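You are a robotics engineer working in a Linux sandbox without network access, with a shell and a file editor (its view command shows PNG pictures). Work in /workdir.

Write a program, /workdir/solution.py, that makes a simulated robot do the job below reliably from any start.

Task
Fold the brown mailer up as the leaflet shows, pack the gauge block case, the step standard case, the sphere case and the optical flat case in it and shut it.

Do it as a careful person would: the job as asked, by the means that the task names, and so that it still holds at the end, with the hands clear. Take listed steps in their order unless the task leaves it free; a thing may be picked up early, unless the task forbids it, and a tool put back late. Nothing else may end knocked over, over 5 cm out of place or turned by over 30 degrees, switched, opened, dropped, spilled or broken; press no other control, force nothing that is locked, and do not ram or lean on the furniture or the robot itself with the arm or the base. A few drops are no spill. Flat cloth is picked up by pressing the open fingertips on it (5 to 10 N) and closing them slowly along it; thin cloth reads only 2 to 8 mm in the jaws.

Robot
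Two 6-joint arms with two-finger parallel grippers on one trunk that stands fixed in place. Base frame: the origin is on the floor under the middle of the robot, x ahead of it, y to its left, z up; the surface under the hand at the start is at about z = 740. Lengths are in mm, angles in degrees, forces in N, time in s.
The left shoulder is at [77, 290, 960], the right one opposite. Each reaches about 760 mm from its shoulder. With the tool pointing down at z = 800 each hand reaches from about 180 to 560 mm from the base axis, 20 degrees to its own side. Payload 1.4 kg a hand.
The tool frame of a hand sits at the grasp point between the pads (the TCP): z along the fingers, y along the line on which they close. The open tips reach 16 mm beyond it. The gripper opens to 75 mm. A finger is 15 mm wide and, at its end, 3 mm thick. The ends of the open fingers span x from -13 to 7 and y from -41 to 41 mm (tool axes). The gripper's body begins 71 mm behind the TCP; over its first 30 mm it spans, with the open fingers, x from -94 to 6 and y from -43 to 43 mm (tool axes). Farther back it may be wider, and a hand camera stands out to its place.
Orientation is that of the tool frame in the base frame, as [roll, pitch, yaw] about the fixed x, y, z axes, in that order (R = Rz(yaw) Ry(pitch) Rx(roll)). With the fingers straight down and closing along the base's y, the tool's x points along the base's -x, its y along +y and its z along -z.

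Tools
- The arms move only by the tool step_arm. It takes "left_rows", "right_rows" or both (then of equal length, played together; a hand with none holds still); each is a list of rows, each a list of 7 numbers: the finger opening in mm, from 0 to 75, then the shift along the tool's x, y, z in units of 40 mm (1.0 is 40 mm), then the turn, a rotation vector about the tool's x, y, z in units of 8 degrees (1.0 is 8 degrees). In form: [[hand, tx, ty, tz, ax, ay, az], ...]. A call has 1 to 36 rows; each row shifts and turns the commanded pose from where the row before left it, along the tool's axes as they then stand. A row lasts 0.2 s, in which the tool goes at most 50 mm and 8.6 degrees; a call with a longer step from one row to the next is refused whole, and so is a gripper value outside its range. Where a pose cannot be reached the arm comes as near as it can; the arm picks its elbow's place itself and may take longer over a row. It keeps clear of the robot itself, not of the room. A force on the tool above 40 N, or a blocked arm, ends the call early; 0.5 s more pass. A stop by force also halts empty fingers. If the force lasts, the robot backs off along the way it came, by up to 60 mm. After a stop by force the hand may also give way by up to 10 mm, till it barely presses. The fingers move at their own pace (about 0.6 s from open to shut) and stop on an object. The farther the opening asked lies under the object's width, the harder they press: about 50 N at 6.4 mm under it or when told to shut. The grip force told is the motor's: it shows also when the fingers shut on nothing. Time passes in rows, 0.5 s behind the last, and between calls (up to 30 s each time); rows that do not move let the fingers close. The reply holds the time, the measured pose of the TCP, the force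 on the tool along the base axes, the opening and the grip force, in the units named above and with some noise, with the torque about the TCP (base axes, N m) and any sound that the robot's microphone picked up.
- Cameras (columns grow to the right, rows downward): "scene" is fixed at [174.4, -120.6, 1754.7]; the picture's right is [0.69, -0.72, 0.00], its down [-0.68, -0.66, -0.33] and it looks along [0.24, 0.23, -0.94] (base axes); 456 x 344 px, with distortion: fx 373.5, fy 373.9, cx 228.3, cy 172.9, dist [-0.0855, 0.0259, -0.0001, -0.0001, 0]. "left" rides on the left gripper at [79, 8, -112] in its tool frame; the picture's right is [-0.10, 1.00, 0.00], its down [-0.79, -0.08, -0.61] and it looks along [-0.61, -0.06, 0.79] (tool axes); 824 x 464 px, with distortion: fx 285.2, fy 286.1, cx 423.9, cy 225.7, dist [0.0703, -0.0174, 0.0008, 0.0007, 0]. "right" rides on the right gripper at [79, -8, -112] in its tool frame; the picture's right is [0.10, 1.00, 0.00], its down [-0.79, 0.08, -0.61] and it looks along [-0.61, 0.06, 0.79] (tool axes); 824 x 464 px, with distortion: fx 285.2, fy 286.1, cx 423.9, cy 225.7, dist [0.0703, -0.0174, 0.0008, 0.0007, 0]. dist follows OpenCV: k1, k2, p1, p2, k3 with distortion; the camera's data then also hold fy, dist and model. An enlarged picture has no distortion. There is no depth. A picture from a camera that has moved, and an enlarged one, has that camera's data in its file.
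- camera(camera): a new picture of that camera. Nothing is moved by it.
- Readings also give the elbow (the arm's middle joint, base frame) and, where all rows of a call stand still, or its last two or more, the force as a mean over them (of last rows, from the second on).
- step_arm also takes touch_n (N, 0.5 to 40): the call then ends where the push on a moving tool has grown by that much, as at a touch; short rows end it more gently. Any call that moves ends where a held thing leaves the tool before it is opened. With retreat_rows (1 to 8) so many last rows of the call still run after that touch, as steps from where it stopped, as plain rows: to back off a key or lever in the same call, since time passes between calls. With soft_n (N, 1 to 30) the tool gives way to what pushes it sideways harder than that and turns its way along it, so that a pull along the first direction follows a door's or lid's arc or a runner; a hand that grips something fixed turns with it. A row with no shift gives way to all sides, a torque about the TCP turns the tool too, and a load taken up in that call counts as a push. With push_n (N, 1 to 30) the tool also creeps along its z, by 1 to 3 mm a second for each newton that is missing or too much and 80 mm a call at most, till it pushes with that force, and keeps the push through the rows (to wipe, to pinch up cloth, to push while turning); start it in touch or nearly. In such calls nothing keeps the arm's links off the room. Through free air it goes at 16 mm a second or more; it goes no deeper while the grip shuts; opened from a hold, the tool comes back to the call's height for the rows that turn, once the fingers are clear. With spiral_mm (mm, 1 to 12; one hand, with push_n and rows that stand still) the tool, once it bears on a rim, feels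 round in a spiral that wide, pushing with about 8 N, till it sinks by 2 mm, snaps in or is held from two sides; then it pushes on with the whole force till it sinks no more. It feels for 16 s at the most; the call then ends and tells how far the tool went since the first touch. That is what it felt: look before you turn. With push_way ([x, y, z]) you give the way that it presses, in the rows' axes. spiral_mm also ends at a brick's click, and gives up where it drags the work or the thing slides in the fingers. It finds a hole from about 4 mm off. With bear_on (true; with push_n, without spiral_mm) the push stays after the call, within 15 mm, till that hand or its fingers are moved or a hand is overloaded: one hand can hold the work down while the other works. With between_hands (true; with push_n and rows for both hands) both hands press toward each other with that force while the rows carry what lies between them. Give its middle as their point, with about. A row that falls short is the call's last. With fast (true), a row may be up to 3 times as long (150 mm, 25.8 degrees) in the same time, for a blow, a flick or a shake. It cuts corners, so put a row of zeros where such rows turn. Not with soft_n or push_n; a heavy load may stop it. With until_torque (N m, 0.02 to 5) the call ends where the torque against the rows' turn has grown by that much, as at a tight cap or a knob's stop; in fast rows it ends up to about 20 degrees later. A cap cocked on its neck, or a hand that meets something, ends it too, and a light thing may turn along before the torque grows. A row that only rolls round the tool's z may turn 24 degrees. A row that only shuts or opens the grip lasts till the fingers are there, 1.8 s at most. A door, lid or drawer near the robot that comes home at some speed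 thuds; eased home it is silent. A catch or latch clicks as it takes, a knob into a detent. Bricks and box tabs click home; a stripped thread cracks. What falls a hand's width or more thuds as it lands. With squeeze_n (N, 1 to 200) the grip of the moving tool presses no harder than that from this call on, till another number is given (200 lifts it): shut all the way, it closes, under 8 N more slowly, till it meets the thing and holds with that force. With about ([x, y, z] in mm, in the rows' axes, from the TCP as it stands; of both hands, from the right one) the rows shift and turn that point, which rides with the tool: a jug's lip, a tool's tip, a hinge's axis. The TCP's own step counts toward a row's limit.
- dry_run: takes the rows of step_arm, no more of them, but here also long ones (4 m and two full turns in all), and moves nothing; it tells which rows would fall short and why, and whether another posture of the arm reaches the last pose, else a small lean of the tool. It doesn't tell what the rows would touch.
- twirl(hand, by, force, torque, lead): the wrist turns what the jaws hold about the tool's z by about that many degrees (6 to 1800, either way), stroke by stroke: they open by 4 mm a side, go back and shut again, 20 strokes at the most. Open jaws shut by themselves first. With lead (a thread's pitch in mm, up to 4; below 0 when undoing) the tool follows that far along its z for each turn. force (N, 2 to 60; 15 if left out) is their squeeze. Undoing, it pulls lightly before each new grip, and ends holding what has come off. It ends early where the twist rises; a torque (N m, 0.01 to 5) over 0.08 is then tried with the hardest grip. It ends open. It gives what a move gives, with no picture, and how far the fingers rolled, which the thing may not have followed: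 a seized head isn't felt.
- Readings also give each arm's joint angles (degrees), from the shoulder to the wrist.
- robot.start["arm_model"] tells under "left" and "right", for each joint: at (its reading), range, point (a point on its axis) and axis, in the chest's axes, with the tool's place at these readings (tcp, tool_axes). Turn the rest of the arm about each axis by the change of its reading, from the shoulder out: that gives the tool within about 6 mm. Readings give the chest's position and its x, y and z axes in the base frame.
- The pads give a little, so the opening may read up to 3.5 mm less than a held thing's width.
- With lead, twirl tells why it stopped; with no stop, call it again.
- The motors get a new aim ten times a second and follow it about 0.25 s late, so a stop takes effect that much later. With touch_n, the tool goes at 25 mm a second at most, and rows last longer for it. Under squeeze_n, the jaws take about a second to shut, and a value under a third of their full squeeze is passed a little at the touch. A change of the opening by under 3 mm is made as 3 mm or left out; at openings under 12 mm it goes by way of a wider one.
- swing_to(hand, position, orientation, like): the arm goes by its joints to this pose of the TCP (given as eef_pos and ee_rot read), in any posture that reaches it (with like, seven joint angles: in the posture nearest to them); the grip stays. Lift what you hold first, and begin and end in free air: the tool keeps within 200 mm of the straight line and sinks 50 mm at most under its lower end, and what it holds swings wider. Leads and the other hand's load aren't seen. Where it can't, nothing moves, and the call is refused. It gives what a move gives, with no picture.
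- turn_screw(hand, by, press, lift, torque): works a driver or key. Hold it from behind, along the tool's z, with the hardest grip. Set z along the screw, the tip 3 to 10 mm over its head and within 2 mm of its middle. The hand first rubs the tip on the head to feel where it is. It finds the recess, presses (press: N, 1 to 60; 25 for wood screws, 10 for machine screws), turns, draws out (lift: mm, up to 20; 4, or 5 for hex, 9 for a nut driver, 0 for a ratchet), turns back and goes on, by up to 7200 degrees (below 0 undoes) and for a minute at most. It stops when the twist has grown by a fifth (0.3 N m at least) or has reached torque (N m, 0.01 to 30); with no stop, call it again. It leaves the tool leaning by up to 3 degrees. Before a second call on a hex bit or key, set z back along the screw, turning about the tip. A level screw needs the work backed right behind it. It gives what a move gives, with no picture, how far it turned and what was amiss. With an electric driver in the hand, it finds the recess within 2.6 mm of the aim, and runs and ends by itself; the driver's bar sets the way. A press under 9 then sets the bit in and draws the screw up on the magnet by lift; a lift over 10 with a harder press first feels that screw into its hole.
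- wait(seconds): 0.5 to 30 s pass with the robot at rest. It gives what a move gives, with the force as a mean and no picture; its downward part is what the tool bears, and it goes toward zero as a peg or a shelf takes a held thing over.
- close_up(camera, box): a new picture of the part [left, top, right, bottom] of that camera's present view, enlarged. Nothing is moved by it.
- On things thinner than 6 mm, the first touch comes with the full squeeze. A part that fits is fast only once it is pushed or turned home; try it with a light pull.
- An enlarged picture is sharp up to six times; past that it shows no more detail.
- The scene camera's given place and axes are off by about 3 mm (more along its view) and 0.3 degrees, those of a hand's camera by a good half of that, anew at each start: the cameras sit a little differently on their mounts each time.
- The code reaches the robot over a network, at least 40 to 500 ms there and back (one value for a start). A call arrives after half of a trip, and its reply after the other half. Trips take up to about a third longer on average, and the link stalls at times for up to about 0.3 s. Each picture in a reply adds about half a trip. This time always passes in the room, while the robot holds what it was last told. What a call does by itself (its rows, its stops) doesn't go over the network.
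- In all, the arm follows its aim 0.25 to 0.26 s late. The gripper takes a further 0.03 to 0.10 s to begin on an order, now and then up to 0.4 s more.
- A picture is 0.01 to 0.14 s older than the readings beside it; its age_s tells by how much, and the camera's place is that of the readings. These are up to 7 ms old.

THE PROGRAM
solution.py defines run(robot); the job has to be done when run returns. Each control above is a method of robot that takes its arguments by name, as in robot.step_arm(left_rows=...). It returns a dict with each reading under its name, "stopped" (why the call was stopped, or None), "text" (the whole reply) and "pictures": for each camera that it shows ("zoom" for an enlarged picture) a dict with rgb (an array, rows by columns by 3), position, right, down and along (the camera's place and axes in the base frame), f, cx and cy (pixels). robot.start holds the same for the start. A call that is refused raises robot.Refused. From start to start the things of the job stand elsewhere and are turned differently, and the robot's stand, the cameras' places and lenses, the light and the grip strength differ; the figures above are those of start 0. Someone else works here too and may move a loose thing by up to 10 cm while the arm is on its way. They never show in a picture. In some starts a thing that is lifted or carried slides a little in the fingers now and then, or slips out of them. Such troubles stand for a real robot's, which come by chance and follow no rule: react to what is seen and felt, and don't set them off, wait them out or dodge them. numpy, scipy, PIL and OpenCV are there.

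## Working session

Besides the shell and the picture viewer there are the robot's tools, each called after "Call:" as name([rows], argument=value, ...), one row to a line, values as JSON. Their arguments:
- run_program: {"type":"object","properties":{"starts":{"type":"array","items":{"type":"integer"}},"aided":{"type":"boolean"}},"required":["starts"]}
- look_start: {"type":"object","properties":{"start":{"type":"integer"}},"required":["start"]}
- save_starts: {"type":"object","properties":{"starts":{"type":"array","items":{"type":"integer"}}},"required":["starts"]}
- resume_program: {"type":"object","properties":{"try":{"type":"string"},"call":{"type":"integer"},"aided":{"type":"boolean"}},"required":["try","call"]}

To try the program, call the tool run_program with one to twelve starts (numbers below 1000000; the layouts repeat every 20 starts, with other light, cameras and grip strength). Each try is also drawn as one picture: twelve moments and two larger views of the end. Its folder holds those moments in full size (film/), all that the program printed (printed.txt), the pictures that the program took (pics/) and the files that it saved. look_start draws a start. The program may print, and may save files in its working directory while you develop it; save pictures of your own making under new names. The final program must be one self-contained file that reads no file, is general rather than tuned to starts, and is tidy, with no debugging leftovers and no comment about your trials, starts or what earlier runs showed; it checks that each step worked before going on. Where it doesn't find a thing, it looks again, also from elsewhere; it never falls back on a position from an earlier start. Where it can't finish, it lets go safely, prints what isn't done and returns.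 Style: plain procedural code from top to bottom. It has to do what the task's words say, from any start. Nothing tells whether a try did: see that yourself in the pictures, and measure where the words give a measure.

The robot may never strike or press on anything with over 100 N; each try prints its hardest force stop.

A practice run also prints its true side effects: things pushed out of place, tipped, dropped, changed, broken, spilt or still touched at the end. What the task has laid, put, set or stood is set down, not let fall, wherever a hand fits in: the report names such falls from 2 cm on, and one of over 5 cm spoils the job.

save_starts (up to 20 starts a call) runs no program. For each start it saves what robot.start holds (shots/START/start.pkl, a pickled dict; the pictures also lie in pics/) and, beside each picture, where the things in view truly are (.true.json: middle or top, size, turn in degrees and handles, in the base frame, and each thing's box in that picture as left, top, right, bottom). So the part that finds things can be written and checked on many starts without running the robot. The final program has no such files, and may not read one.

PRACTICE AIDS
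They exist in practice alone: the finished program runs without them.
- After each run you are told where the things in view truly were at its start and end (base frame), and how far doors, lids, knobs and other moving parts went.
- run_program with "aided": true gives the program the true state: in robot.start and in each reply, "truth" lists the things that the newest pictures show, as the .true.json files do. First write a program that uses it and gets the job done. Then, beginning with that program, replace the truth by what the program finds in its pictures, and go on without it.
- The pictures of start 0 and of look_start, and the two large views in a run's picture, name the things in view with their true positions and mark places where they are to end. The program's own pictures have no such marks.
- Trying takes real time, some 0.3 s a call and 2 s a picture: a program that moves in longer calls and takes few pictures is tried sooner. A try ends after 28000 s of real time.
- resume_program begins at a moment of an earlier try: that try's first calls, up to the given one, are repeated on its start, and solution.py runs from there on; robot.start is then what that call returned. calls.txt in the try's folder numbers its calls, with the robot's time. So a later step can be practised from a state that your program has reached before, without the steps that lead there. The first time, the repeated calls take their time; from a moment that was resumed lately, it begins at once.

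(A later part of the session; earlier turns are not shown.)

```bash
cd /workdir; cat > dev/p1.py <<'EOF'
"""Folds the brown mailer, packs the four cases in it and shuts it.

Frames: the world is the base frame with the table top at z = TABLE. The mailer's frame lies on the table under the
middle of its floor: u runs toward the lid, v to the left and w up. Lengths are in mm and angles in degrees.
"""
from types import SimpleNamespace

import cv2
import numpy as np
from scipy.optimize import least_squares
from scipy.spatial.transform import Rotation

TABLE = 740.0
HANDS = ('left', 'right')
SIGN = {'left': 1, 'right': -1}
OTHER = {'left': 'right', 'right': 'left'}
UP = np.array([0.0, 0.0, 1.0])

job = SimpleNamespace()


class Unfinished(Exception):
    """A step did not work, and the job cannot go on."""


# ---------------------------------------------------------------- poses

def unit(v):
    v = np.asarray(v, float)
    return v / np.linalg.norm(v)


def pose(p, R=np.eye(3)):
    T = np.eye(4)
    T[:3, :3], T[:3, 3] = R, p
    return T


def invert(T):
    return pose(-T[:3, :3].T @ T[:3, 3], T[:3, :3].T)


def turn(axis, degrees):
    x, y, z = axis
    c, s = np.cos(np.radians(degrees)), np.sin(np.radians(degrees))
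    k = 1 - c
    return np.array([[c + x * x * k, x * y * k - z * s, x * z * k + y * s],
                     [y * x * k + z * s, c + y * y * k, y * z * k - x * s],
                     [z * x * k - y * s, z * y * k + x * s, c + z * z * k]])


def turn_of(vector):
    """The rotation of a rotation vector in degrees."""
    return cv2.Rodrigues(np.radians(np.asarray(vector, float)))[0]


def vector_of(R):
    return np.degrees(Rotation.from_matrix(R).as_rotvec())


def carry(T, X):
    return np.asarray(X, float) @ T[:3, :3].T + T[:3, 3]


def nudge(T, d):
    """T shifted and turned a little along its own axes."""
    return T @ pose(d[:3], turn_of(d[3:]))


def blend(A, B, s):
    return pose(A[:3, 3] * (1 - s) + B[:3, 3] * s, A[:3, :3] @ turn_of(vector_of(A[:3, :3].T @ B[:3, :3]) * s))


def apart(A, B):
    return np.linalg.norm(A[:3, 3] - B[:3, 3]), np.linalg.norm(vector_of(A[:3, :3].T @ B[:3, :3]))


def on_table(x, y, yaw):
    return pose([x, y, TABLE], turn(UP, yaw))


def attitude(yaw=0.0, pitch=0.0, roll=0.0):
    """Fingers down; pitch points them away from the camera's side, roll toward the tool's +y."""
    return turn(UP, yaw) @ turn((1, 0, 0), roll) @ turn((0, 1, 0), -pitch) @ np.diag([-1.0, 1.0, -1.0])


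def tool_at(place, R, point=(0, 0, 16)):
    """The tool pose that puts a point of the tool at a place."""
    return pose(np.asarray(place, float) - R @ np.asarray(point, float), R)


# ---------------------------------------------------------------- arms

JOINTS = [0, 1, 3, 4, 5, 6]
STIFFNESS = np.radians([80.0, 80.0, 80.0, 10.0, 10.0, 10.0])     # N m a degree
FRICTION_LAG = np.array([0.1, 0.32, 0.19, 0.15, 0.25, 0.2])      # degrees
# The ways in which an arm differs from its readings: joint zeros, tool mount, base mount and sag under its weight.
USUAL_ERRORS = np.r_[np.zeros(16), 1.3, 0.0, 0.067, 0.0, 0.5, 0.72]
ERROR_SPREAD = np.r_[1, 1, 1, 2, 2, 2, 2, 2, 2, 0.4, 0.4, 1, 5, 5, 3, 0.5, 0.7, 1.2, 0.015, 0.02, 0.12, 0.15]


def make_arm(start, hand):
    model, chest = start['arm_model'][hand], np.array(start['chest position'])
    U, _, V = np.linalg.svd(np.array(model['tool_axes']).T)
    arm = SimpleNamespace(
        at=np.array(model['at'])[JOINTS], limits=np.array(model['range'])[JOINTS],
        points=np.array(model['point'])[JOINTS] + chest, axes=np.array([unit(model['axis'][j]) for j in JOINTS]),
        tool=pose(np.array(model['tcp']) + chest, U @ V), errors=USUAL_ERRORS.copy(), bias=np.zeros(6),
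        lag=np.zeros(6), fix=np.eye(4), grip=start[hand + '_opening'], command=read_pose(start, hand),
        load=np.zeros(6), views=[])
    arm.q = solve(arm, arm.command, arm.at)[0]
    arm.aim = true_pose(arm, arm.q)
    return arm


def read_pose(reply, hand):
    return pose(reply[hand + '_eef_pos'], Rotation.from_euler('xyz', reply[hand + '_ee_rot'], degrees=True).as_matrix())


def chain(arm, q):
    """The tool's pose as the motors tell it, with every joint's axis and a point on it."""
    R, p, axes, points = np.eye(3), np.zeros(3), [], []
    for axis, point, angle in zip(arm.axes, arm.points, q - arm.at):
        axes.append(R @ axis)
        points.append(R @ point + p)
        Q = turn(axis, angle)
        R, p = R @ Q, p + R @ (point - Q @ point)
    return pose(p, R) @ arm.tool, np.array(axes), np.array(points)


def jacobian(axes, points, place):
    return np.vstack([np.cross(axes, place - points).T, axes.T])


def weight_torques(arm, q):
    T, axes, points = chain(arm, q)
    centres = np.array([points[0], points[1:3].mean(0), points[2:4].mean(0), points[4], points[5],
                        carry(T, [-44, 0, -85])])
    masses = np.array([0, 1.2, 1.0, 0.45, 0.35, 0.7])
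    beyond = np.cumsum(masses[::-1])[::-1, None]
    levers = np.cumsum((centres * masses[:, None])[::-1], 0)[::-1] - points * beyond
    return (levers[:, 0] * axes[:, 1] - levers[:, 1] * axes[:, 0]) * 0.00981


def true_pose(arm, q, errors=None, torques=None):
    """Where the tool truly is at these joint readings."""
    e = arm.errors if errors is None else errors
    torques = weight_torques(arm, q) if torques is None else torques
    T = nudge(chain(arm, q + e[:6] + np.r_[0, e[18:22], 0] * torques)[0], e[6:12])
    middle = pose([400, 0, TABLE])
    return invert(nudge(middle, e[12:18]) @ invert(middle)) @ T


def solve(arm, T, q):
    """Joint readings for a pose as the motors tell it, and how far they fall short."""
    scale = np.array([1, 1, 1, 150, 150, 150.0])
    for _ in range(40):
        F, axes, points = chain(arm, q)
        miss = np.r_[T[:3, 3] - F[:3, 3], np.radians(vector_of(T[:3, :3] @ F[:3, :3].T))] * scale
        if np.abs(miss).max() < 0.03:
            break
        J = jacobian(axes, points, F[:3, 3]) * scale[:, None]
        step = np.degrees(np.linalg.solve(J.T @ J + 25 * np.eye(6), J.T @ miss))
        q = np.clip(q + step * min(1, 25 / np.abs(step).max()), *arm.limits.T)
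    return q, np.linalg.norm(miss)


def solve_true(arm, T, q):
    """Joint readings at which the tool truly lies at T, and how far they fall short."""
    goal = invert(arm.fix) @ T
    for _ in range(3):
        before = q
        q, short = solve(arm, goal @ invert(true_pose(arm, q)) @ chain(arm, q)[0], q)
        if np.abs(q - before).max() < 3:
            break
    return q, short


def room_in_joints(hand, T):
    """How many degrees the joints have left at a pose; below zero where it is out of reach."""
    arm = job.arms[hand]
    q, short = solve_true(arm, T, np.array([25.0, 45, 80, 45, 90, 0]))
    return -short if short > 0.5 else min((q - arm.limits[:, 0]).min(), (arm.limits[:, 1] - q).min(), q[2] - 12)


def joints_now(hand):
    return solve(job.arms[hand], read_pose(job.reply, hand), np.array(job.reply[hand + '_joint angles'])[JOINTS])[0]


def where(hand):
    arm = job.arms[hand]
    return arm.fix @ true_pose(arm, joints_now(hand))


def command_for(arm, T, load):
    """Moves the arm's plan on to T. Gives the pose to command so that it gets there, pressing with the load."""
    q = solve_true(arm, T, arm.q)[0]
    arm.lag = np.clip(arm.lag + (q - arm.q) / 0.5, -1, 1)
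    arm.q, arm.aim = q, T
    _, axes, points = chain(arm, q)
    push = jacobian(axes, points, carry(T, load[3:]))[:3].T @ load[:3] / 1000
    return chain(arm, np.clip(q + arm.bias + arm.lag * FRICTION_LAG + push / STIFFNESS, *arm.limits.T))[0]


def row_between(A, B, grip):
    D = invert(A) @ B
    return [float(x) for x in np.r_[grip, D[:3, 3] / 40, vector_of(D[:3, :3]) / 8]]


def move(ways, step=30.0, **options):
    """Takes each hand through its list of stops, together. A stop is a pose, or a pose with a force and the point of
    the tool that is to exert it. Tells whether the hands got through without being stopped."""
    ways = {hand: way if isinstance(way, list) else [way] for hand, way in ways.items()}
    commands = {hand: [job.arms[hand].command] for hand in ways}
    for i in range(max(map(len, ways.values()))):
        legs = {}
        for hand, way in ways.items():
            arm, stop = job.arms[hand], way[min(i, len(way) - 1)]
            T, load = (stop[0], np.r_[stop[1], stop[2]]) if isinstance(stop, tuple) else (stop, np.r_[0, 0, 0, arm.load[3:]])
            legs[hand] = arm.aim, T, np.r_[arm.load[:3], arm.load[3:] if arm.load[:3].any() else load[3:]], load
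            arm.load = load
        count = 1
        for A, B, before, after in legs.values():
            far, turned = apart(A, B)
            count = max(count, int(np.ceil(max(far / step, turned / min(6.5, step / 2), np.linalg.norm(after[:3] - before[:3]) / 5))))
        for hand, (A, B, before, after) in legs.items():
            for s in np.arange(1, count + 1) / count:
                commands[hand].append(command_for(job.arms[hand], blend(A, B, s), before + (after - before) * s))
    return play(commands, **options)


def play(commands, **options):
    """Sends the commanded poses as rows, cut to the length that a row may have."""
    hands = list(commands)
    poses = [[commands[hand][0] for hand in hands]]
    for i in range(1, len(commands[hands[0]])):
        pairs = [commands[hand][i - 1:i + 1] for hand in hands]
        count = int(max(max(apart(A, B)[0] / 48, apart(A, B)[1] / 8.3) for A, B in pairs)) + 1
        poses += [[blend(A, B, s) for A, B in pairs] for s in np.arange(1, count + 1) / count]
    for first in range(0, len(poses) - 1, 36):
        part = poses[first:first + 37]
        rows = {hand + '_rows': [row_between(a[k], b[k], job.arms[hand].grip) for a, b in zip(part, part[1:])]
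                for k, hand in enumerate(hands)}
        job.reply = job.robot.step_arm(**rows, **options)
        for k, hand in enumerate(hands):
            job.arms[hand].command = part[-1][k]
        if job.reply['stopped']:
            for hand in hands:
                arm = job.arms[hand]
                arm.command, arm.q, arm.aim = read_pose(job.reply, hand), joints_now(hand), where(hand)
                arm.load = np.zeros(6)
            return False
    return True


def settle(*hands, within=0.8):
    """Works off what hands in free air lag behind their aims."""
    for _ in range(4):
        off = [hand for hand in hands if apart(where(hand), job.arms[hand].aim)[0] > within]
        if not off:
            break
        for hand in off:
            arm = job.arms[hand]
            arm.bias = np.clip(arm.bias + arm.q - joints_now(hand), -3, 3)
        move({hand: job.arms[hand].aim for hand in off})


def set_grip(hand, opening, **options):
    arm = job.arms[hand]
    arm.grip = opening
    return play({hand: [arm.command, arm.command]}, **options)
EOF
cat > dev/p2.py <<'EOF'


# ---------------------------------------------------------------- the mailer's shape

THICK = 3.0


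def both_sides(half):
    return half + [(u, -v) for u, v in half[::-1]]


def make_panels():
    """For each panel: its parent, a point of its crease, the way out from the crease and its outline in the blank."""
    panels = {
        'floor': (None, (0, 0), (1, 0), both_sides([(-54, 88.2), (54, 88.2)])),
        'front': ('floor', (-54, 0), (-1, 0),
                  both_sides([(-100.3, 0.1), (-102.3, 6.3), (-106, 9.8), (-111.1, 11.2), (-111.1, 85), (-54, 85)])),
        'back': ('floor', (54, 0), (1, 0), both_sides([(54, 85), (112.2, 85)])),
        'lid': ('back', (112, 0), (1, 0), both_sides([(112.2, 77.3), (216.7, 77.3)])),
        'tuck': ('lid', (216.5, 0), (1, 0),
                 both_sides([(216.7, 72), (246, 72), (254.4, 70.3), (261.7, 65.4), (266.3, 58.4), (268.1, 50)]))}
    ear = [(57.3, 85), (57.3, 129.9), (61.3, 134), (93.4, 134), (107.5, 109.5), (109.2, 85)]
    paired = {
        'front ear': ('front', 85, [(-u, v) for u, v in ear]),
        'back ear': ('back', 85, ear),
        'outer': ('floor', 88.2, [(-53.8, 88.2), (-55.1, 95), (-55, 146.3), (55, 146.3), (55.1, 95), (53.8, 88.2)]),
        'top': ('outer', 146.3, [(-51, 146.3), (-50.5, 153), (50.5, 153), (51, 146.3)]),
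        'inner': ('top', 153, [(-50.5, 153), (-47.7, 208), (-39, 208), (-36.6, 210.6), (-19.8, 210.6), (-17.3, 208),
                               (17.3, 208), (19.8, 210.6), (36.6, 210.6), (39, 208), (47.7, 208), (50.5, 153)]),
        'wing': ('lid', 77, [(115.1, 77.3), (115.9, 84.5), (119.5, 92.7), (125.3, 100.5), (134.4, 109.2),
                             (147.5, 118.6), (159, 125.3), (192.5, 125.3), (209.9, 77.3)])}
    for side, s in SIGN.items():
        for name, (parent, v, outline) in paired.items():
            panels[side + ' ' + name] = (parent if parent in panels else side + ' ' + parent, (0, s * v), (0, s),
                                         [(a, s * b) for a, b in outline])
    return panels


def make_rim():
    """Points along the rim of every panel: their places, the rim's direction there and the panel's number."""
    places, ways, owners = [], [], []
    for k, name in enumerate(NAMES):
        corners = np.array(PANELS[name][3], float)
        for a, b in zip(corners, np.roll(corners, -1, 0)):
            count = int(np.linalg.norm(b - a) / 5)
            for s in (np.arange(count) + 0.5) / max(count, 1):
                places.append([*(a + (b - a) * s), 0])
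                ways.append([*unit(b - a), 0])
                owners.append(k)
    return np.array(places), np.array(ways), np.array(owners)


def make_outline(name):
    corners = np.array(PANELS[name][3], float)
    return np.vstack([np.linspace(a, b, max(1, int(np.linalg.norm(b - a) / 15)), endpoint=False)
                      for a, b in zip(corners, np.roll(corners, -1, 0))])


PANELS = make_panels()
NAMES = list(PANELS)
RIM, RIM_WAY, RIM_OWNER = make_rim()
OUTLINES = [make_outline(name) for name in NAMES]


def panel_frames(angles):
    """Where each panel's flat coordinates go, in the mailer's frame, at these crease angles."""
    frames = {'floor': np.eye(4)}
    for name in NAMES[1:]:
        parent, crease, out, _ = PANELS[name]
        R, c = turn((out[1], -out[0], 0), angles.get(name, 0.0)), np.array([*crease, THICK / 2])
        frames[name] = frames[parent] @ pose(c - R @ c, R)
    return frames


# ---------------------------------------------------------------- pictures

def camera_pose(picture):
    U, _, V = np.linalg.svd(np.array([picture['right'], picture['down'], picture['along']], float).T)
    return pose(picture['position'], U @ V)


def to_pixels(picture, X):
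    """Pixels of points given in the camera's frame."""
    depth = np.maximum(X[..., 2], 1e-3)
    x, y = X[..., 0] / depth, X[..., 1] / depth
    if 'dist' in picture:
        k1, k2, p1, p2, _ = picture['dist']
        r2 = np.minimum(x * x + y * y, 3.5)
        g = 1 + k1 * r2 + k2 * r2 * r2
        x, y = x * g + 2 * p1 * x * y + p2 * (r2 + 2 * x * x), y * g + p1 * (r2 + 2 * y * y) + 2 * p2 * x * y
    return np.clip(np.stack([picture['f'] * x + picture['cx'], picture.get('fy', picture['f']) * y + picture['cy']], -1),
                   -5000, 5000)


def sample(image, pixels):
    return cv2.remap(image, pixels[..., 0].astype(np.float32), pixels[..., 1].astype(np.float32), cv2.INTER_LINEAR,
                     borderMode=cv2.BORDER_REPLICATE)


def make_view(picture, C):
    """A picture with its camera's pose and its colours, taken against those of the table top."""
    image = cv2.GaussianBlur(picture['rgb'].astype(np.float32), (0, 0), 0.8) + 2
    logs = np.log(image)
    warm, green, light = logs[..., 0] - logs[..., 2], logs[..., 1] - (logs[..., 0] + logs[..., 2]) / 2, image.mean(2)
    bright = light > 0.6 * np.percentile(light, 85)
    table = bright & (warm < np.percentile(warm[bright], 15) + 0.12)
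    warm, green, light = warm - np.median(warm[table]), green - np.median(green[table]), light / np.median(light[table])
    card = (warm > 0.42) & (warm < 1.05) & (green > -0.12) & (green < 0.16)
    return SimpleNamespace(picture=picture, C=C, warm=warm, green=green, light=light, card=card.astype(np.float32),
                           bare=((warm < 0.3) & (light > 0.5)).astype(np.float32))


def look(camera):
    picture = job.robot.camera(camera=camera)['pictures'][camera]
    if camera == 'scene':
        return make_view(picture, camera_pose(picture))
    mount = invert(read_pose(job.reply, camera)) @ camera_pose(picture)
    view = make_view(picture, where(camera) @ mount)
    view.hand, view.mount, view.q = camera, mount, joints_now(camera)
    return view


def silhouette(picture, frames):
    """The rim points on the mailer's outline, for panel frames in the camera's frame: their flat places, panels,
    pixels and outward normals."""
    rows, columns = picture['rgb'].shape[:2]
    mask = np.zeros((rows, columns), np.uint8)
    for T, outline in zip(frames, OUTLINES):
        for w in (0, THICK / 2, THICK):
            X = carry(T, np.c_[outline, np.full(len(outline), w)])
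            if (X[:, 2] > 10).sum() > 2:
                cv2.fillPoly(mask, [np.round(to_pixels(picture, X[X[:, 2] > 10]) * 8).astype(np.int32)], 1, shift=3)
    middle = RIM + [0, 0, THICK / 2]
    X = placed(frames, middle, RIM_OWNER)
    pixels = to_pixels(picture, X)
    along = to_pixels(picture, placed(frames, middle + RIM_WAY, RIM_OWNER)) - pixels
    size = np.linalg.norm(along, axis=1)
    normals = np.c_[along[:, 1], -along[:, 0]] / np.maximum(size, 1e-6)[:, None]
    ok = ((X[:, 2] > 30) & (np.hypot(X[:, 0], X[:, 1]) < 1.7 * X[:, 2]) & (pixels > 5).all(1)
          & (pixels < [columns - 6, rows - 6]).all(1) & (size > 0.25 * picture['f'] / np.maximum(X[:, 2], 1)))
    rise = ((to_pixels(picture, placed(frames, RIM + [0, 0, THICK], RIM_OWNER)) - pixels) * normals).sum(1)
    ahead, behind = [sample(mask, (pixels + s * (np.abs(rise) + 2.5)[:, None] * normals)[None])[0] for s in (1, -1)]
    ok &= ahead != behind
    outward = np.where(ahead < behind, 1, -1)
    places = np.c_[RIM[:, :2], np.where(rise * outward > 0, THICK, 0)]
    return (places[ok], RIM_OWNER[ok], to_pixels(picture, placed(frames, places, RIM_OWNER))[ok],
            (normals * outward[:, None])[ok])


def placed(frames, places, owners):
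    return np.einsum('nij,nj->ni', frames[owners, :3, :3], places) + frames[owners, :3, 3]


def find_edges(view, pixels, normals, reach):
    """How far along each normal the card gives way to a lit background, and whether it does."""
    s = np.arange(-reach - 3, reach + 3.01, 0.5)
    line = pixels[:, None] + s[None, :, None] * normals[:, None]
    warm, light, green = sample(view.warm, line), sample(view.light, line), sample(view.green, line)
    inside, outside, slope, s = warm[:, :-12], warm[:, 12:], warm[:, 4:-8] - warm[:, 8:-4], s[6:-6]
    ok = (inside > 0.35) & (outside < 0.3) & (inside - outside > 0.3) & (light[:, 12:] > 0.5) & (green[:, :-12] > -0.12)
    k = np.clip(np.argmax(np.where(ok, slope * (1 - 0.4 * np.abs(s) / reach), -1), 1), 1, len(s) - 2)
    i = np.arange(len(pixels))
    a, b, c = slope[i, k - 1], slope[i, k], slope[i, k + 1]
    return s[k] + 0.5 * np.clip(0.5 * (a - c) / np.minimum(a - 2 * b + c, -1e-4), -1, 1), ok[i, k] & (b > 0.15)


def frames_in(C, M, angles):
    return invert(C) @ M @ np.array(list(panel_frames(angles).values()))


def place_camera(view, M):
    """The camera's pose as the outline of the flat blank at M shows it, or None."""
    picture, C = view.picture, view.C
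    _, _, pixels, normals = silhouette(picture, frames_in(C, M, {}))
    if len(pixels) < 60:
        return None
    steps = np.arange(-48, 49, 3.0)
    shifts = np.stack(np.meshgrid(steps, steps), -1).reshape(-1, 1, 2)
    score = (sample(cv2.GaussianBlur(view.card, (0, 0), 3), pixels - 6 * normals + shifts)
             * sample(cv2.GaussianBlur(view.bare, (0, 0), 3), pixels + 6 * normals + shifts)).sum(1)
    dx, dy = np.degrees(shifts[np.argmax(score), 0] / picture['f']) * 0.85
    C = nudge(C, np.array([0, 0, 0, dy, -dx, 0]))
    for reach in (16, 12, 8, 6, 4, 3):
        places, owners, pixels, normals = silhouette(picture, frames_in(C, M, {}))
        if len(pixels) < 60:
            return None
        off, ok = find_edges(view, pixels, normals, reach)
        X, normals, goal = carry(M, places[ok]), normals[ok], ((pixels * normals).sum(1) + off)[ok]
        for _ in range(3):
            misses = np.array([(to_pixels(picture, carry(invert(nudge(C, d)), X)) * normals).sum(1) - goal
                               for d in np.vstack([np.zeros(6), np.eye(6) * 0.01])])
            J, weight = (misses[1:] - misses[0]).T / 0.01, 1 / (1 + (misses[0] * 4 / reach) ** 2)
            C = nudge(C, -np.linalg.solve(J.T @ (J * weight[:, None]) + np.eye(6) * reach * 0.02, J.T @ (weight * misses[0])))
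    good = np.abs(misses[0]) < 1
    return C if good.sum() > 70 and good.mean() > 0.75 else None


def search_blank(views):
    """The pose at which the flat blank best explains the card and the bare table in the views."""
    cell, half = 4.0, 80
    xs, ys = np.arange(-150, 1100, cell), np.arange(-700, 800, cell)
    ground = np.stack([*np.meshgrid(xs, ys, indexing='ij'), np.full((len(xs), len(ys)), TABLE)], -1)
    seen = np.zeros(ground.shape[:2], np.float32)
    for view, trust in views:
        X = carry(invert(view.C), ground)
        pixels = to_pixels(view.picture, X)
        inside = (X[..., 2] > 50) & (pixels > 0).all(-1) & (pixels < view.card.shape[::-1]).all(-1)
        seen += trust * inside * sample(view.card - view.bare * (view.warm < 0.15), pixels)
    best = (-np.inf, None)
    for yaw in range(-70, 71, 2):
        shape = np.zeros((2 * half + 1, 2 * half + 1), np.uint8)
        for outline in OUTLINES:
            corners = (outline @ turn(UP, yaw)[:2, :2].T / cell + half)[:, ::-1]
            cv2.fillPoly(shape, [np.round(corners * 8).astype(np.int32)], 1, shift=3)
        pattern = 2.0 * shape - cv2.dilate(shape, np.ones((11, 11), np.uint8))
        _, score, _, (j, i) = cv2.minMaxLoc(cv2.matchTemplate(seen, pattern.astype(np.float32), cv2.TM_CCORR))
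        best = max(best, (score, on_table(xs[i + half], ys[j + half], yaw)), key=lambda b: b[0])
    return best[1]


# ---------------------------------------------------------------- calibration

def parked(hand):
    return pose([270, SIGN[hand] * 370, 1000], attitude())


def fit_errors(arm):
    """Fits the arm's errors to the poses that its camera saw. Gives each view's miss in mm."""
    torques = [weight_torques(arm, q) for q, _ in arm.views]

    def misses(x):
        errors = USUAL_ERRORS + x * ERROR_SPREAD
        offs = [invert(true_pose(arm, q, errors, t)) @ T for (q, T), t in zip(arm.views, torques)]
        return np.concatenate([np.r_[D[:3, 3] / 0.7, cv2.Rodrigues(D[:3, :3])[0].ravel() * 400] for D in offs] + [x * 0.5])

    found = least_squares(misses, (arm.errors - USUAL_ERRORS) / ERROR_SPREAD, loss='soft_l1', f_scale=2.0, max_nfev=6,
                          diff_step=1e-3)
    arm.errors = USUAL_ERRORS + found.x * ERROR_SPREAD
    return np.linalg.norm(found.fun[:-len(found.x)].reshape(-1, 6)[:, :3], axis=1) * 0.7


def calibrate(hand):
    """Looks at the flat blank from the postures that the job uses, and learns where the hand truly is."""
    arm, s = job.arms[hand], SIGN[hand]
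    stops = [(-20, 110, 170, 0, 10, 0), (-60, 170, 90, 10, 0, -20), (0, 170, 80, -60, 10, 0), (70, 120, 100, -100, 25, 0),
             (130, 60, 130, -70, 10, 15), (40, 0, 90, -30, 0, 20), (-30, -40, 110, -10, 25, -15), (-80, 10, 80, 20, 20, 0),
             (-60, 60, 70, -80, 30, -15), (0, 90, 70, -90, 0, 15)]
    for u, v, w, yaw, pitch, roll in stops:
        T = job.M @ tool_at([u, s * v, w], attitude(s * yaw, pitch, s * roll))
        if room_in_joints(hand, T) < 3:
            continue
        move({hand: [T, T]}, step=40)
        view = look(hand)
        C = place_camera(view, job.M)
        if C is not None:
            arm.views.append((view.q, C @ invert(view.mount)))
            if len(arm.views) == 1:
                fit_errors(arm)
                arm.aim = true_pose(arm, arm.q)
    if len(arm.views) < 5:
        return False
    misses = fit_errors(arm)
    arm.aim = true_pose(arm, arm.q)
    move({hand: [pose(arm.aim[:3, 3] + 100 * UP, arm.aim[:3, :3]), parked(hand)]}, step=40)
    print(hand, 'misses', misses.round(1), 'errors', arm.errors.round(1))
    return np.sort(misses)[-2] < 3


def begin(robot):
    job.robot, job.reply = robot, robot.start
    job.arms = {hand: make_arm(robot.start, hand) for hand in HANDS}
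    job.angles = {}


def find_blank():
    for hand in HANDS:
        job.arms[hand].grip = 0
    first = [(make_view(p, camera_pose(p)), 1.0 if name == 'scene' else 0.3) for name, p in job.robot.start['pictures'].items()]
    move({hand: parked(hand) for hand in HANDS}, step=40)
    job.M = search_blank(first + [(look('scene'), 1.0)])
    for hand in HANDS:
        calibrate(hand)
EOF
cat > dev/dbg.py <<'EOF'


# ================= development helpers
import pickle, base64, time, zlib
np.set_printoptions(precision=1, suppress=True, linewidth=200)
SHORT={'front wall':'front','back wall':'back','outer wall':'outer','inner wall':'inner','wall top':'top','lid wing':'wing','tuck flap':'tuck','lid flap':'tuck'}
def truth():
    out={}
    for t in job.reply.get('truth',[]):
        n=t['name'].replace('brown mailer ','')
        for a,b in SHORT.items(): n=n.replace(a,b)
        out[n]=t
    return out
def abbr(k): return k if ' ' not in k else k[0].upper()+''.join(w[:2] if i<len(k.split())-2 else w[:3] for i,w in enumerate(k.split()[1:]))
def angles(tag=''):
    t=truth(); m=t.get('brown mailer',{})
    print('  #%d'%job.robot.count,tag,m.get('centre'),m.get('yaw'),m.get('tilt') or '',' '.join('%s=%.0f'%(abbr(k),v['now']) for k,v in sorted(t.items()) if 'now' in v and abs(v['now'])>0.7))
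def show(tag,hand,point=(0,0,16)):
    T=invert(job.M)@where(hand); A=invert(job.M)@job.arms[hand].aim
    print(tag,hand[0],carry(T,point),'err',carry(T,point)-carry(A,point),'a%.1f'%apart(T,A)[1],'F',-job.M[:3,:3].T@job.reply[hand+'_force'],'op',job.reply[hand+'_opening'],job.reply['stopped'] or '')
class Counting:
    def __init__(s,robot,count=0): s.robot=robot; s.start=robot.start; s.Refused=robot.Refused; s.count=count
    def __getattr__(s,name):
        f=getattr(s.robot,name)
        def g(**k):
            s.count+=1; r=f(**k)
            if 'truth' in r and hasattr(job,'reply'): job.reply['truth']=r['truth']
            if r.get('stopped') and 'as was asked' not in r['stopped']: print('STOPPED',s.count,r['stopped'][:200])
            for key in r:
                if 'sound' in key or 'heard' in key: print('SOUND',s.count,r[key])
            return r
        return g
def checkpoint(name):
    state={k:v for k,v in vars(job).items() if k not in ('robot','reply')}
    pickle.dump((job.robot.count,state),open('ck_%s.pkl'%name,'wb')); print('checkpoint',name,'call',job.robot.count)
def restore(robot):
    count,state=pickle.loads(zlib.decompress(base64.b64decode(STATE)))
    vars(job).update(state); job.robot=Counting(robot,count); job.reply=robot.start
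def overlay(view,name,M=None,ang=None,C=None):
    im=(255*(view.picture['rgb']/255.)**0.6).astype(np.uint8).copy()
    for T,o in zip(frames_in(view.C if C is None else C,job.M if M is None else M,job.angles if ang is None else ang),OUTLINES):
        X=carry(T,np.c_[o,np.full(len(o),THICK/2)]); X=X[X[:,2]>10]
        if len(X)>2: cv2.polylines(im,[np.round(to_pixels(view.picture,X)*8).astype(np.int32)],True,(255,255,0),1,cv2.LINE_AA,shift=3)
    cv2.imwrite(name+'.png',im[...,::-1])
EOF
cat > dev/mk.sh <<'EOF'
#!/bin/bash
# mk.sh [-c checkpoint.pkl] files...
cd /workdir
CK=""
if [ "$1" = "-c" ]; then CK=$2; shift 2; fi
cat "$@" > solution.py
if [ -n "$CK" ]; then python3 -c "
import base64,zlib,sys
print('STATE=%r'%base64.b64encode(zlib.compress(open('$CK','rb').read())))" >> solution.py; fi
python3 -m py_compile solution.py
EOF
cat > dev/e6.py <<'EOF'
def run(robot):
    begin(Counting(robot))
    t=time.time(); find_blank(); print(time.time()-t, job.M[:3,3], vector_of(job.M[:3,:3])); angles()
    checkpoint('cal')
    # stiffness check: press with known forces
    for hand in HANDS:
        s=SIGN[hand]
        for R in (attitude(-s*90,30),attitude(0,0)):
            tip=(6,0,16)
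            at=lambda w: job.M@tool_at([0,s*20,w],R,tip)
            move({hand:[at(100),at(12)]}); show('arrive',hand,tip); settle(hand); show('settled',hand,tip)
            for F in ([0,0,-3],[0,0,-10],[0,0,-20],[5,0,-20],[0,5,-20]):
                move({hand:[(at(3),job.M[:3,:3]@F,tip)]*3}); show(str(F),hand,tip)
            move({hand:[at(3),at(100)]}); angles()
        move({hand:parked(hand)})
EOF
dev/mk.sh dev/p1.py dev/p2.py dev/dbg.py dev/e6.py; python3 - <<'EOF'
import sys; sys.path.insert(0,'/workdir')
from solution import *
import json
for s in range(20):
    st=pickle.load(open(f'/workdir/shots/{s}/start.pkl','rb')); t=time.time()
    M=search_blank([(make_view(p, camera_pose(p)), 1.0 if name == 'scene' else 0.3) for name, p in st['pictures'].items()])
    m=[t for c in ('scene','left','right') for t in json.load(open(f'/workdir/shots/{s}/pics/000_{c}.true.json'))['things'] if t['name']=='brown mailer'][0]
    print(s,M[:2,3]-m['centre'][:2],round(vector_of(M[:3,:3])[2]-m['yaw']-90),round(time.time()-t,1),end=' | ')
EOF
```

```text
0 [-5.  6.] -2 0.6 | 1 [3. 6.] 0 0.6 | 2 [-9. 11.] 1 0.5 | 3 [ 5. -3.] 0 0.5 | 4 [1. 2.] 2 0.5 | 5 [7. 1.] 0 0.5 | 6 [3. 7.] 1 0.6 | 7 [5. 5.] 0 0.6 | 8 [2. 7.] 0 0.7 | 9 [1. 0.] -1 0.7 | 10 [-2. 10.] 0 0.6 | 11 [ 1. -2.] 1 0.6 | 12 [4. 5.] -1 0.5 | 13 [ 3. 10.] -1 0.6 | 14 [-6.  3.] 0 0.6 | 15 [-5.  3.] 0 0.6 | 16 [6. 4.] 0 0.6 | 17 [0. 6.] 1 0.5 | 18 [3. 7.] -1 0.5 | 19 [5. 7.] -1 0.5 | 
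```

```bash
cd /workdir; cat dev/mk.sh; cat dev/p1.py
```

```text
#!/bin/bash
# mk.sh [-c checkpoint.pkl] files...
cd /workdir
CK=""
if [ "$1" = "-c" ]; then CK=$2; shift 2; fi
cat "$@" > solution.py
if [ -n "$CK" ]; then python3 -c "
import base64,zlib,sys
print('STATE=%r'%base64.b64encode(zlib.compress(open('$CK','rb').read())))" >> solution.py; fi
python3 -m py_compile solution.py
"""Folds the brown mailer, packs the four cases in it and shuts it.

Frames: the world is the base frame with the table top at z = TABLE. The mailer's frame lies on the table under the
middle of its floor: u runs toward the lid, v to the left and w up. Lengths are in mm and angles in degrees.
"""
from types import SimpleNamespace

import cv2
import numpy as np
from scipy.optimize import least_squares
from scipy.spatial.transform import Rotation

TABLE = 740.0
HANDS = ('left', 'right')
SIGN = {'left': 1, 'right': -1}
OTHER = {'left': 'right', 'right': 'left'}
UP = np.array([0.0, 0.0, 1.0])

job = SimpleNamespace()


class Unfinished(Exception):
    """A step did not work, and the job cannot go on."""


# ---------------------------------------------------------------- poses

def unit(v):
    v = np.asarray(v, float)
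    return v / np.linalg.norm(v)


def pose(p, R=np.eye(3)):
    T = np.eye(4)
    T[:3, :3], T[:3, 3] = R, p
    return T


def invert(T):
    return pose(-T[:3, :3].T @ T[:3, 3], T[:3, :3].T)


def turn(axis, degrees):
    x, y, z = axis
    c, s = np.cos(np.radians(degrees)), np.sin(np.radians(degrees))
    k = 1 - c
    return np.array([[c + x * x * k, x * y * k - z * s, x * z * k + y * s],
                     [y * x * k + z * s, c + y * y * k, y * z * k - x * s],
                     [z * x * k - y * s, z * y * k + x * s, c + z * z * k]])


def turn_of(vector):
    """The rotation of a rotation vector in degrees."""
    return cv2.Rodrigues(np.radians(np.asarray(vector, float)))[0]


def vector_of(R):
    return np.degrees(Rotation.from_matrix(R).as_rotvec())


def carry(T, X):
    return np.asarray(X, float) @ T[:3, :3].T + T[:3, 3]


def nudge(T, d):
    """T shifted and turned a little along its own axes."""
    return T @ pose(d[:3], turn_of(d[3:]))


def blend(A, B, s):
    return pose(A[:3, 3] * (1 - s) + B[:3, 3] * s, A[:3, :3] @ turn_of(vector_of(A[:3, :3].T @ B[:3, :3]) * s))


def apart(A, B):
    return np.linalg.norm(A[:3, 3] - B[:3, 3]), np.linalg.norm(vector_of(A[:3, :3].T @ B[:3, :3]))


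def on_table(x, y, yaw):
    return pose([x, y, TABLE], turn(UP, yaw))


def attitude(yaw=0.0, pitch=0.0, roll=0.0):
    """Fingers down; pitch points them away from the camera's side, roll toward the tool's +y."""
    return turn(UP, yaw) @ turn((1, 0, 0), roll) @ turn((0, 1, 0), -pitch) @ np.diag([-1.0, 1.0, -1.0])


def tool_at(place, R, point=(0, 0, 16)):
    """The tool pose that puts a point of the tool at a place."""
    return pose(np.asarray(place, float) - R @ np.asarray(point, float), R)


# ---------------------------------------------------------------- arms

JOINTS = [0, 1, 3, 4, 5, 6]
STIFFNESS = np.radians([80.0, 80.0, 80.0, 10.0, 10.0, 10.0])     # N m a degree
FRICTION_LAG = np.array([0.1, 0.32, 0.19, 0.15, 0.25, 0.2])      # degrees
# The ways in which an arm differs from its readings: joint zeros, tool mount, base mount and sag under its weight.
USUAL_ERRORS = np.r_[np.zeros(16), 1.3, 0.0, 0.067, 0.0, 0.5, 0.72]
ERROR_SPREAD = np.r_[1, 1, 1, 2, 2, 2, 2, 2, 2, 0.4, 0.4, 1, 5, 5, 3, 0.5, 0.7, 1.2, 0.015, 0.02, 0.12, 0.15]


def make_arm(start, hand):
    model, chest = start['arm_model'][hand], np.array(start['chest position'])
    U, _, V = np.linalg.svd(np.array(model['tool_axes']).T)
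    arm = SimpleNamespace(
        at=np.array(model['at'])[JOINTS], limits=np.array(model['range'])[JOINTS],
        points=np.array(model['point'])[JOINTS] + chest, axes=np.array([unit(model['axis'][j]) for j in JOINTS]),
        tool=pose(np.array(model['tcp']) + chest, U @ V), errors=USUAL_ERRORS.copy(), bias=np.zeros(6),
        lag=np.zeros(6), fix=np.eye(4), grip=start[hand + '_opening'], command=read_pose(start, hand),
        load=np.zeros(6), views=[])
    arm.q = solve(arm, arm.command, arm.at)[0]
    arm.aim = true_pose(arm, arm.q)
    return arm


def read_pose(reply, hand):
    return pose(reply[hand + '_eef_pos'], Rotation.from_euler('xyz', reply[hand + '_ee_rot'], degrees=True).as_matrix())


def chain(arm, q):
    """The tool's pose as the motors tell it, with every joint's axis and a point on it."""
    R, p, axes, points = np.eye(3), np.zeros(3), [], []
    for axis, point, angle in zip(arm.axes, arm.points, q - arm.at):
        axes.append(R @ axis)
        points.append(R @ point + p)
        Q = turn(axis, angle)
        R, p = R @ Q, p + R @ (point - Q @ point)
    return pose(p, R) @ arm.tool, np.array(axes), np.array(points)


def jacobian(axes, points, place):
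    return np.vstack([np.cross(axes, place - points).T, axes.T])


def weight_torques(arm, q):
    T, axes, points = chain(arm, q)
    centres = np.array([points[0], points[1:3].mean(0), points[2:4].mean(0), points[4], points[5],
                        carry(T, [-44, 0, -85])])
    masses = np.array([0, 1.2, 1.0, 0.45, 0.35, 0.7])
    beyond = np.cumsum(masses[::-1])[::-1, None]
    levers = np.cumsum((centres * masses[:, None])[::-1], 0)[::-1] - points * beyond
    return (levers[:, 0] * axes[:, 1] - levers[:, 1] * axes[:, 0]) * 0.00981


def true_pose(arm, q, errors=None, torques=None):
    """Where the tool truly is at these joint readings."""
    e = arm.errors if errors is None else errors
    torques = weight_torques(arm, q) if torques is None else torques
    T = nudge(chain(arm, q + e[:6] + np.r_[0, e[18:22], 0] * torques)[0], e[6:12])
    middle = pose([400, 0, TABLE])
    return invert(nudge(middle, e[12:18]) @ invert(middle)) @ T


def solve(arm, T, q):
    """Joint readings for a pose as the motors tell it, and how far they fall short."""
    scale = np.array([1, 1, 1, 150, 150, 150.0])
    for _ in range(40):
        F, axes, points = chain(arm, q)
        miss = np.r_[T[:3, 3] - F[:3, 3], np.radians(vector_of(T[:3, :3] @ F[:3, :3].T))] * scale
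        if np.abs(miss).max() < 0.03:
            break
        J = jacobian(axes, points, F[:3, 3]) * scale[:, None]
        step = np.degrees(np.linalg.solve(J.T @ J + 25 * np.eye(6), J.T @ miss))
        q = np.clip(q + step * min(1, 25 / np.abs(step).max()), *arm.limits.T)
    return q, np.linalg.norm(miss)


def solve_true(arm, T, q):
    """Joint readings at which the tool truly lies at T, and how far they fall short."""
    goal = invert(arm.fix) @ T
    for _ in range(3):
        before = q
        q, short = solve(arm, goal @ invert(true_pose(arm, q)) @ chain(arm, q)[0], q)
        if np.abs(q - before).max() < 3:
            break
    return q, short


def room_in_joints(hand, T):
    """How many degrees the joints have left at a pose; below zero where it is out of reach."""
    arm = job.arms[hand]
    q, short = solve_true(arm, T, np.array([25.0, 45, 80, 45, 90, 0]))
    return -short if short > 0.5 else min((q - arm.limits[:, 0]).min(), (arm.limits[:, 1] - q).min(), q[2] - 12)


def joints_now(hand):
    return solve(job.arms[hand], read_pose(job.reply, hand), np.array(job.reply[hand + '_joint angles'])[JOINTS])[0]


def where(hand):
    arm = job.arms[hand]
    return arm.fix @ true_pose(arm, joints_now(hand))


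def command_for(arm, T, load):
    """Moves the arm's plan on to T. Gives the pose to command so that it gets there, pressing with the load."""
    q = solve_true(arm, T, arm.q)[0]
    arm.lag = np.clip(arm.lag + (q - arm.q) / 0.5, -1, 1)
    arm.q, arm.aim = q, T
    _, axes, points = chain(arm, q)
    push = jacobian(axes, points, carry(T, load[3:]))[:3].T @ load[:3] / 1000
    return chain(arm, np.clip(q + arm.bias + arm.lag * FRICTION_LAG + push / STIFFNESS, *arm.limits.T))[0]


def row_between(A, B, grip):
    D = invert(A) @ B
    return [float(x) for x in np.r_[grip, D[:3, 3] / 40, vector_of(D[:3, :3]) / 8]]


def move(ways, step=30.0, **options):
    """Takes each hand through its list of stops, together. A stop is a pose, or a pose with a force and the point of
    the tool that is to exert it. Tells whether the hands got through without being stopped."""
    ways = {hand: way if isinstance(way, list) else [way] for hand, way in ways.items()}
    commands = {hand: [job.arms[hand].command] for hand in ways}
    for i in range(max(map(len, ways.values()))):
        legs = {}
        for hand, way in ways.items():
            arm, stop = job.arms[hand], way[min(i, len(way) - 1)]
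            T, load = (stop[0], np.r_[stop[1], stop[2]]) if isinstance(stop, tuple) else (stop, np.r_[0, 0, 0, arm.load[3:]])
            legs[hand] = arm.aim, T, np.r_[arm.load[:3], arm.load[3:] if arm.load[:3].any() else load[3:]], load
            arm.load = load
        count = 1
        for A, B, before, after in legs.values():
            far, turned = apart(A, B)
            count = max(count, int(np.ceil(max(far / step, turned / min(6.5, step / 2), np.linalg.norm(after[:3] - before[:3]) / 5))))
        for hand, (A, B, before, after) in legs.items():
            for s in np.arange(1, count + 1) / count:
                commands[hand].append(command_for(job.arms[hand], blend(A, B, s), before + (after - before) * s))
    return play(commands, **options)


def play(commands, **options):
    """Sends the commanded poses as rows, cut to the length that a row may have."""
    hands = list(commands)
    poses = [[commands[hand][0] for hand in hands]]
    for i in range(1, len(commands[hands[0]])):
        pairs = [commands[hand][i - 1:i + 1] for hand in hands]
        count = int(max(max(apart(A, B)[0] / 48, apart(A, B)[1] / 8.3) for A, B in pairs)) + 1
        poses += [[blend(A, B, s) for A, B in pairs] for s in np.arange(1, count + 1) / count]
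    for first in range(0, len(poses) - 1, 36):
        part = poses[first:first + 37]
        rows = {hand + '_rows': [row_between(a[k], b[k], job.arms[hand].grip) for a, b in zip(part, part[1:])]
                for k, hand in enumerate(hands)}
        job.reply = job.robot.step_arm(**rows, **options)
        for k, hand in enumerate(hands):
            job.arms[hand].command = part[-1][k]
        if job.reply['stopped']:
            for hand in hands:
                arm = job.arms[hand]
                arm.command, arm.q, arm.aim = read_pose(job.reply, hand), joints_now(hand), where(hand)
                arm.load = np.zeros(6)
            return False
    return True


def settle(*hands, within=0.8):
    """Works off what hands in free air lag behind their aims."""
    for _ in range(4):
        off = [hand for hand in hands if apart(where(hand), job.arms[hand].aim)[0] > within]
        if not off:
            break
        for hand in off:
            arm = job.arms[hand]
            arm.bias = np.clip(arm.bias + arm.q - joints_now(hand), -3, 3)
        move({hand: job.arms[hand].aim for hand in off})


def set_grip(hand, opening, **options):
    arm = job.arms[hand]
    arm.grip = opening
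    return play({hand: [arm.command, arm.command]}, **options)
```

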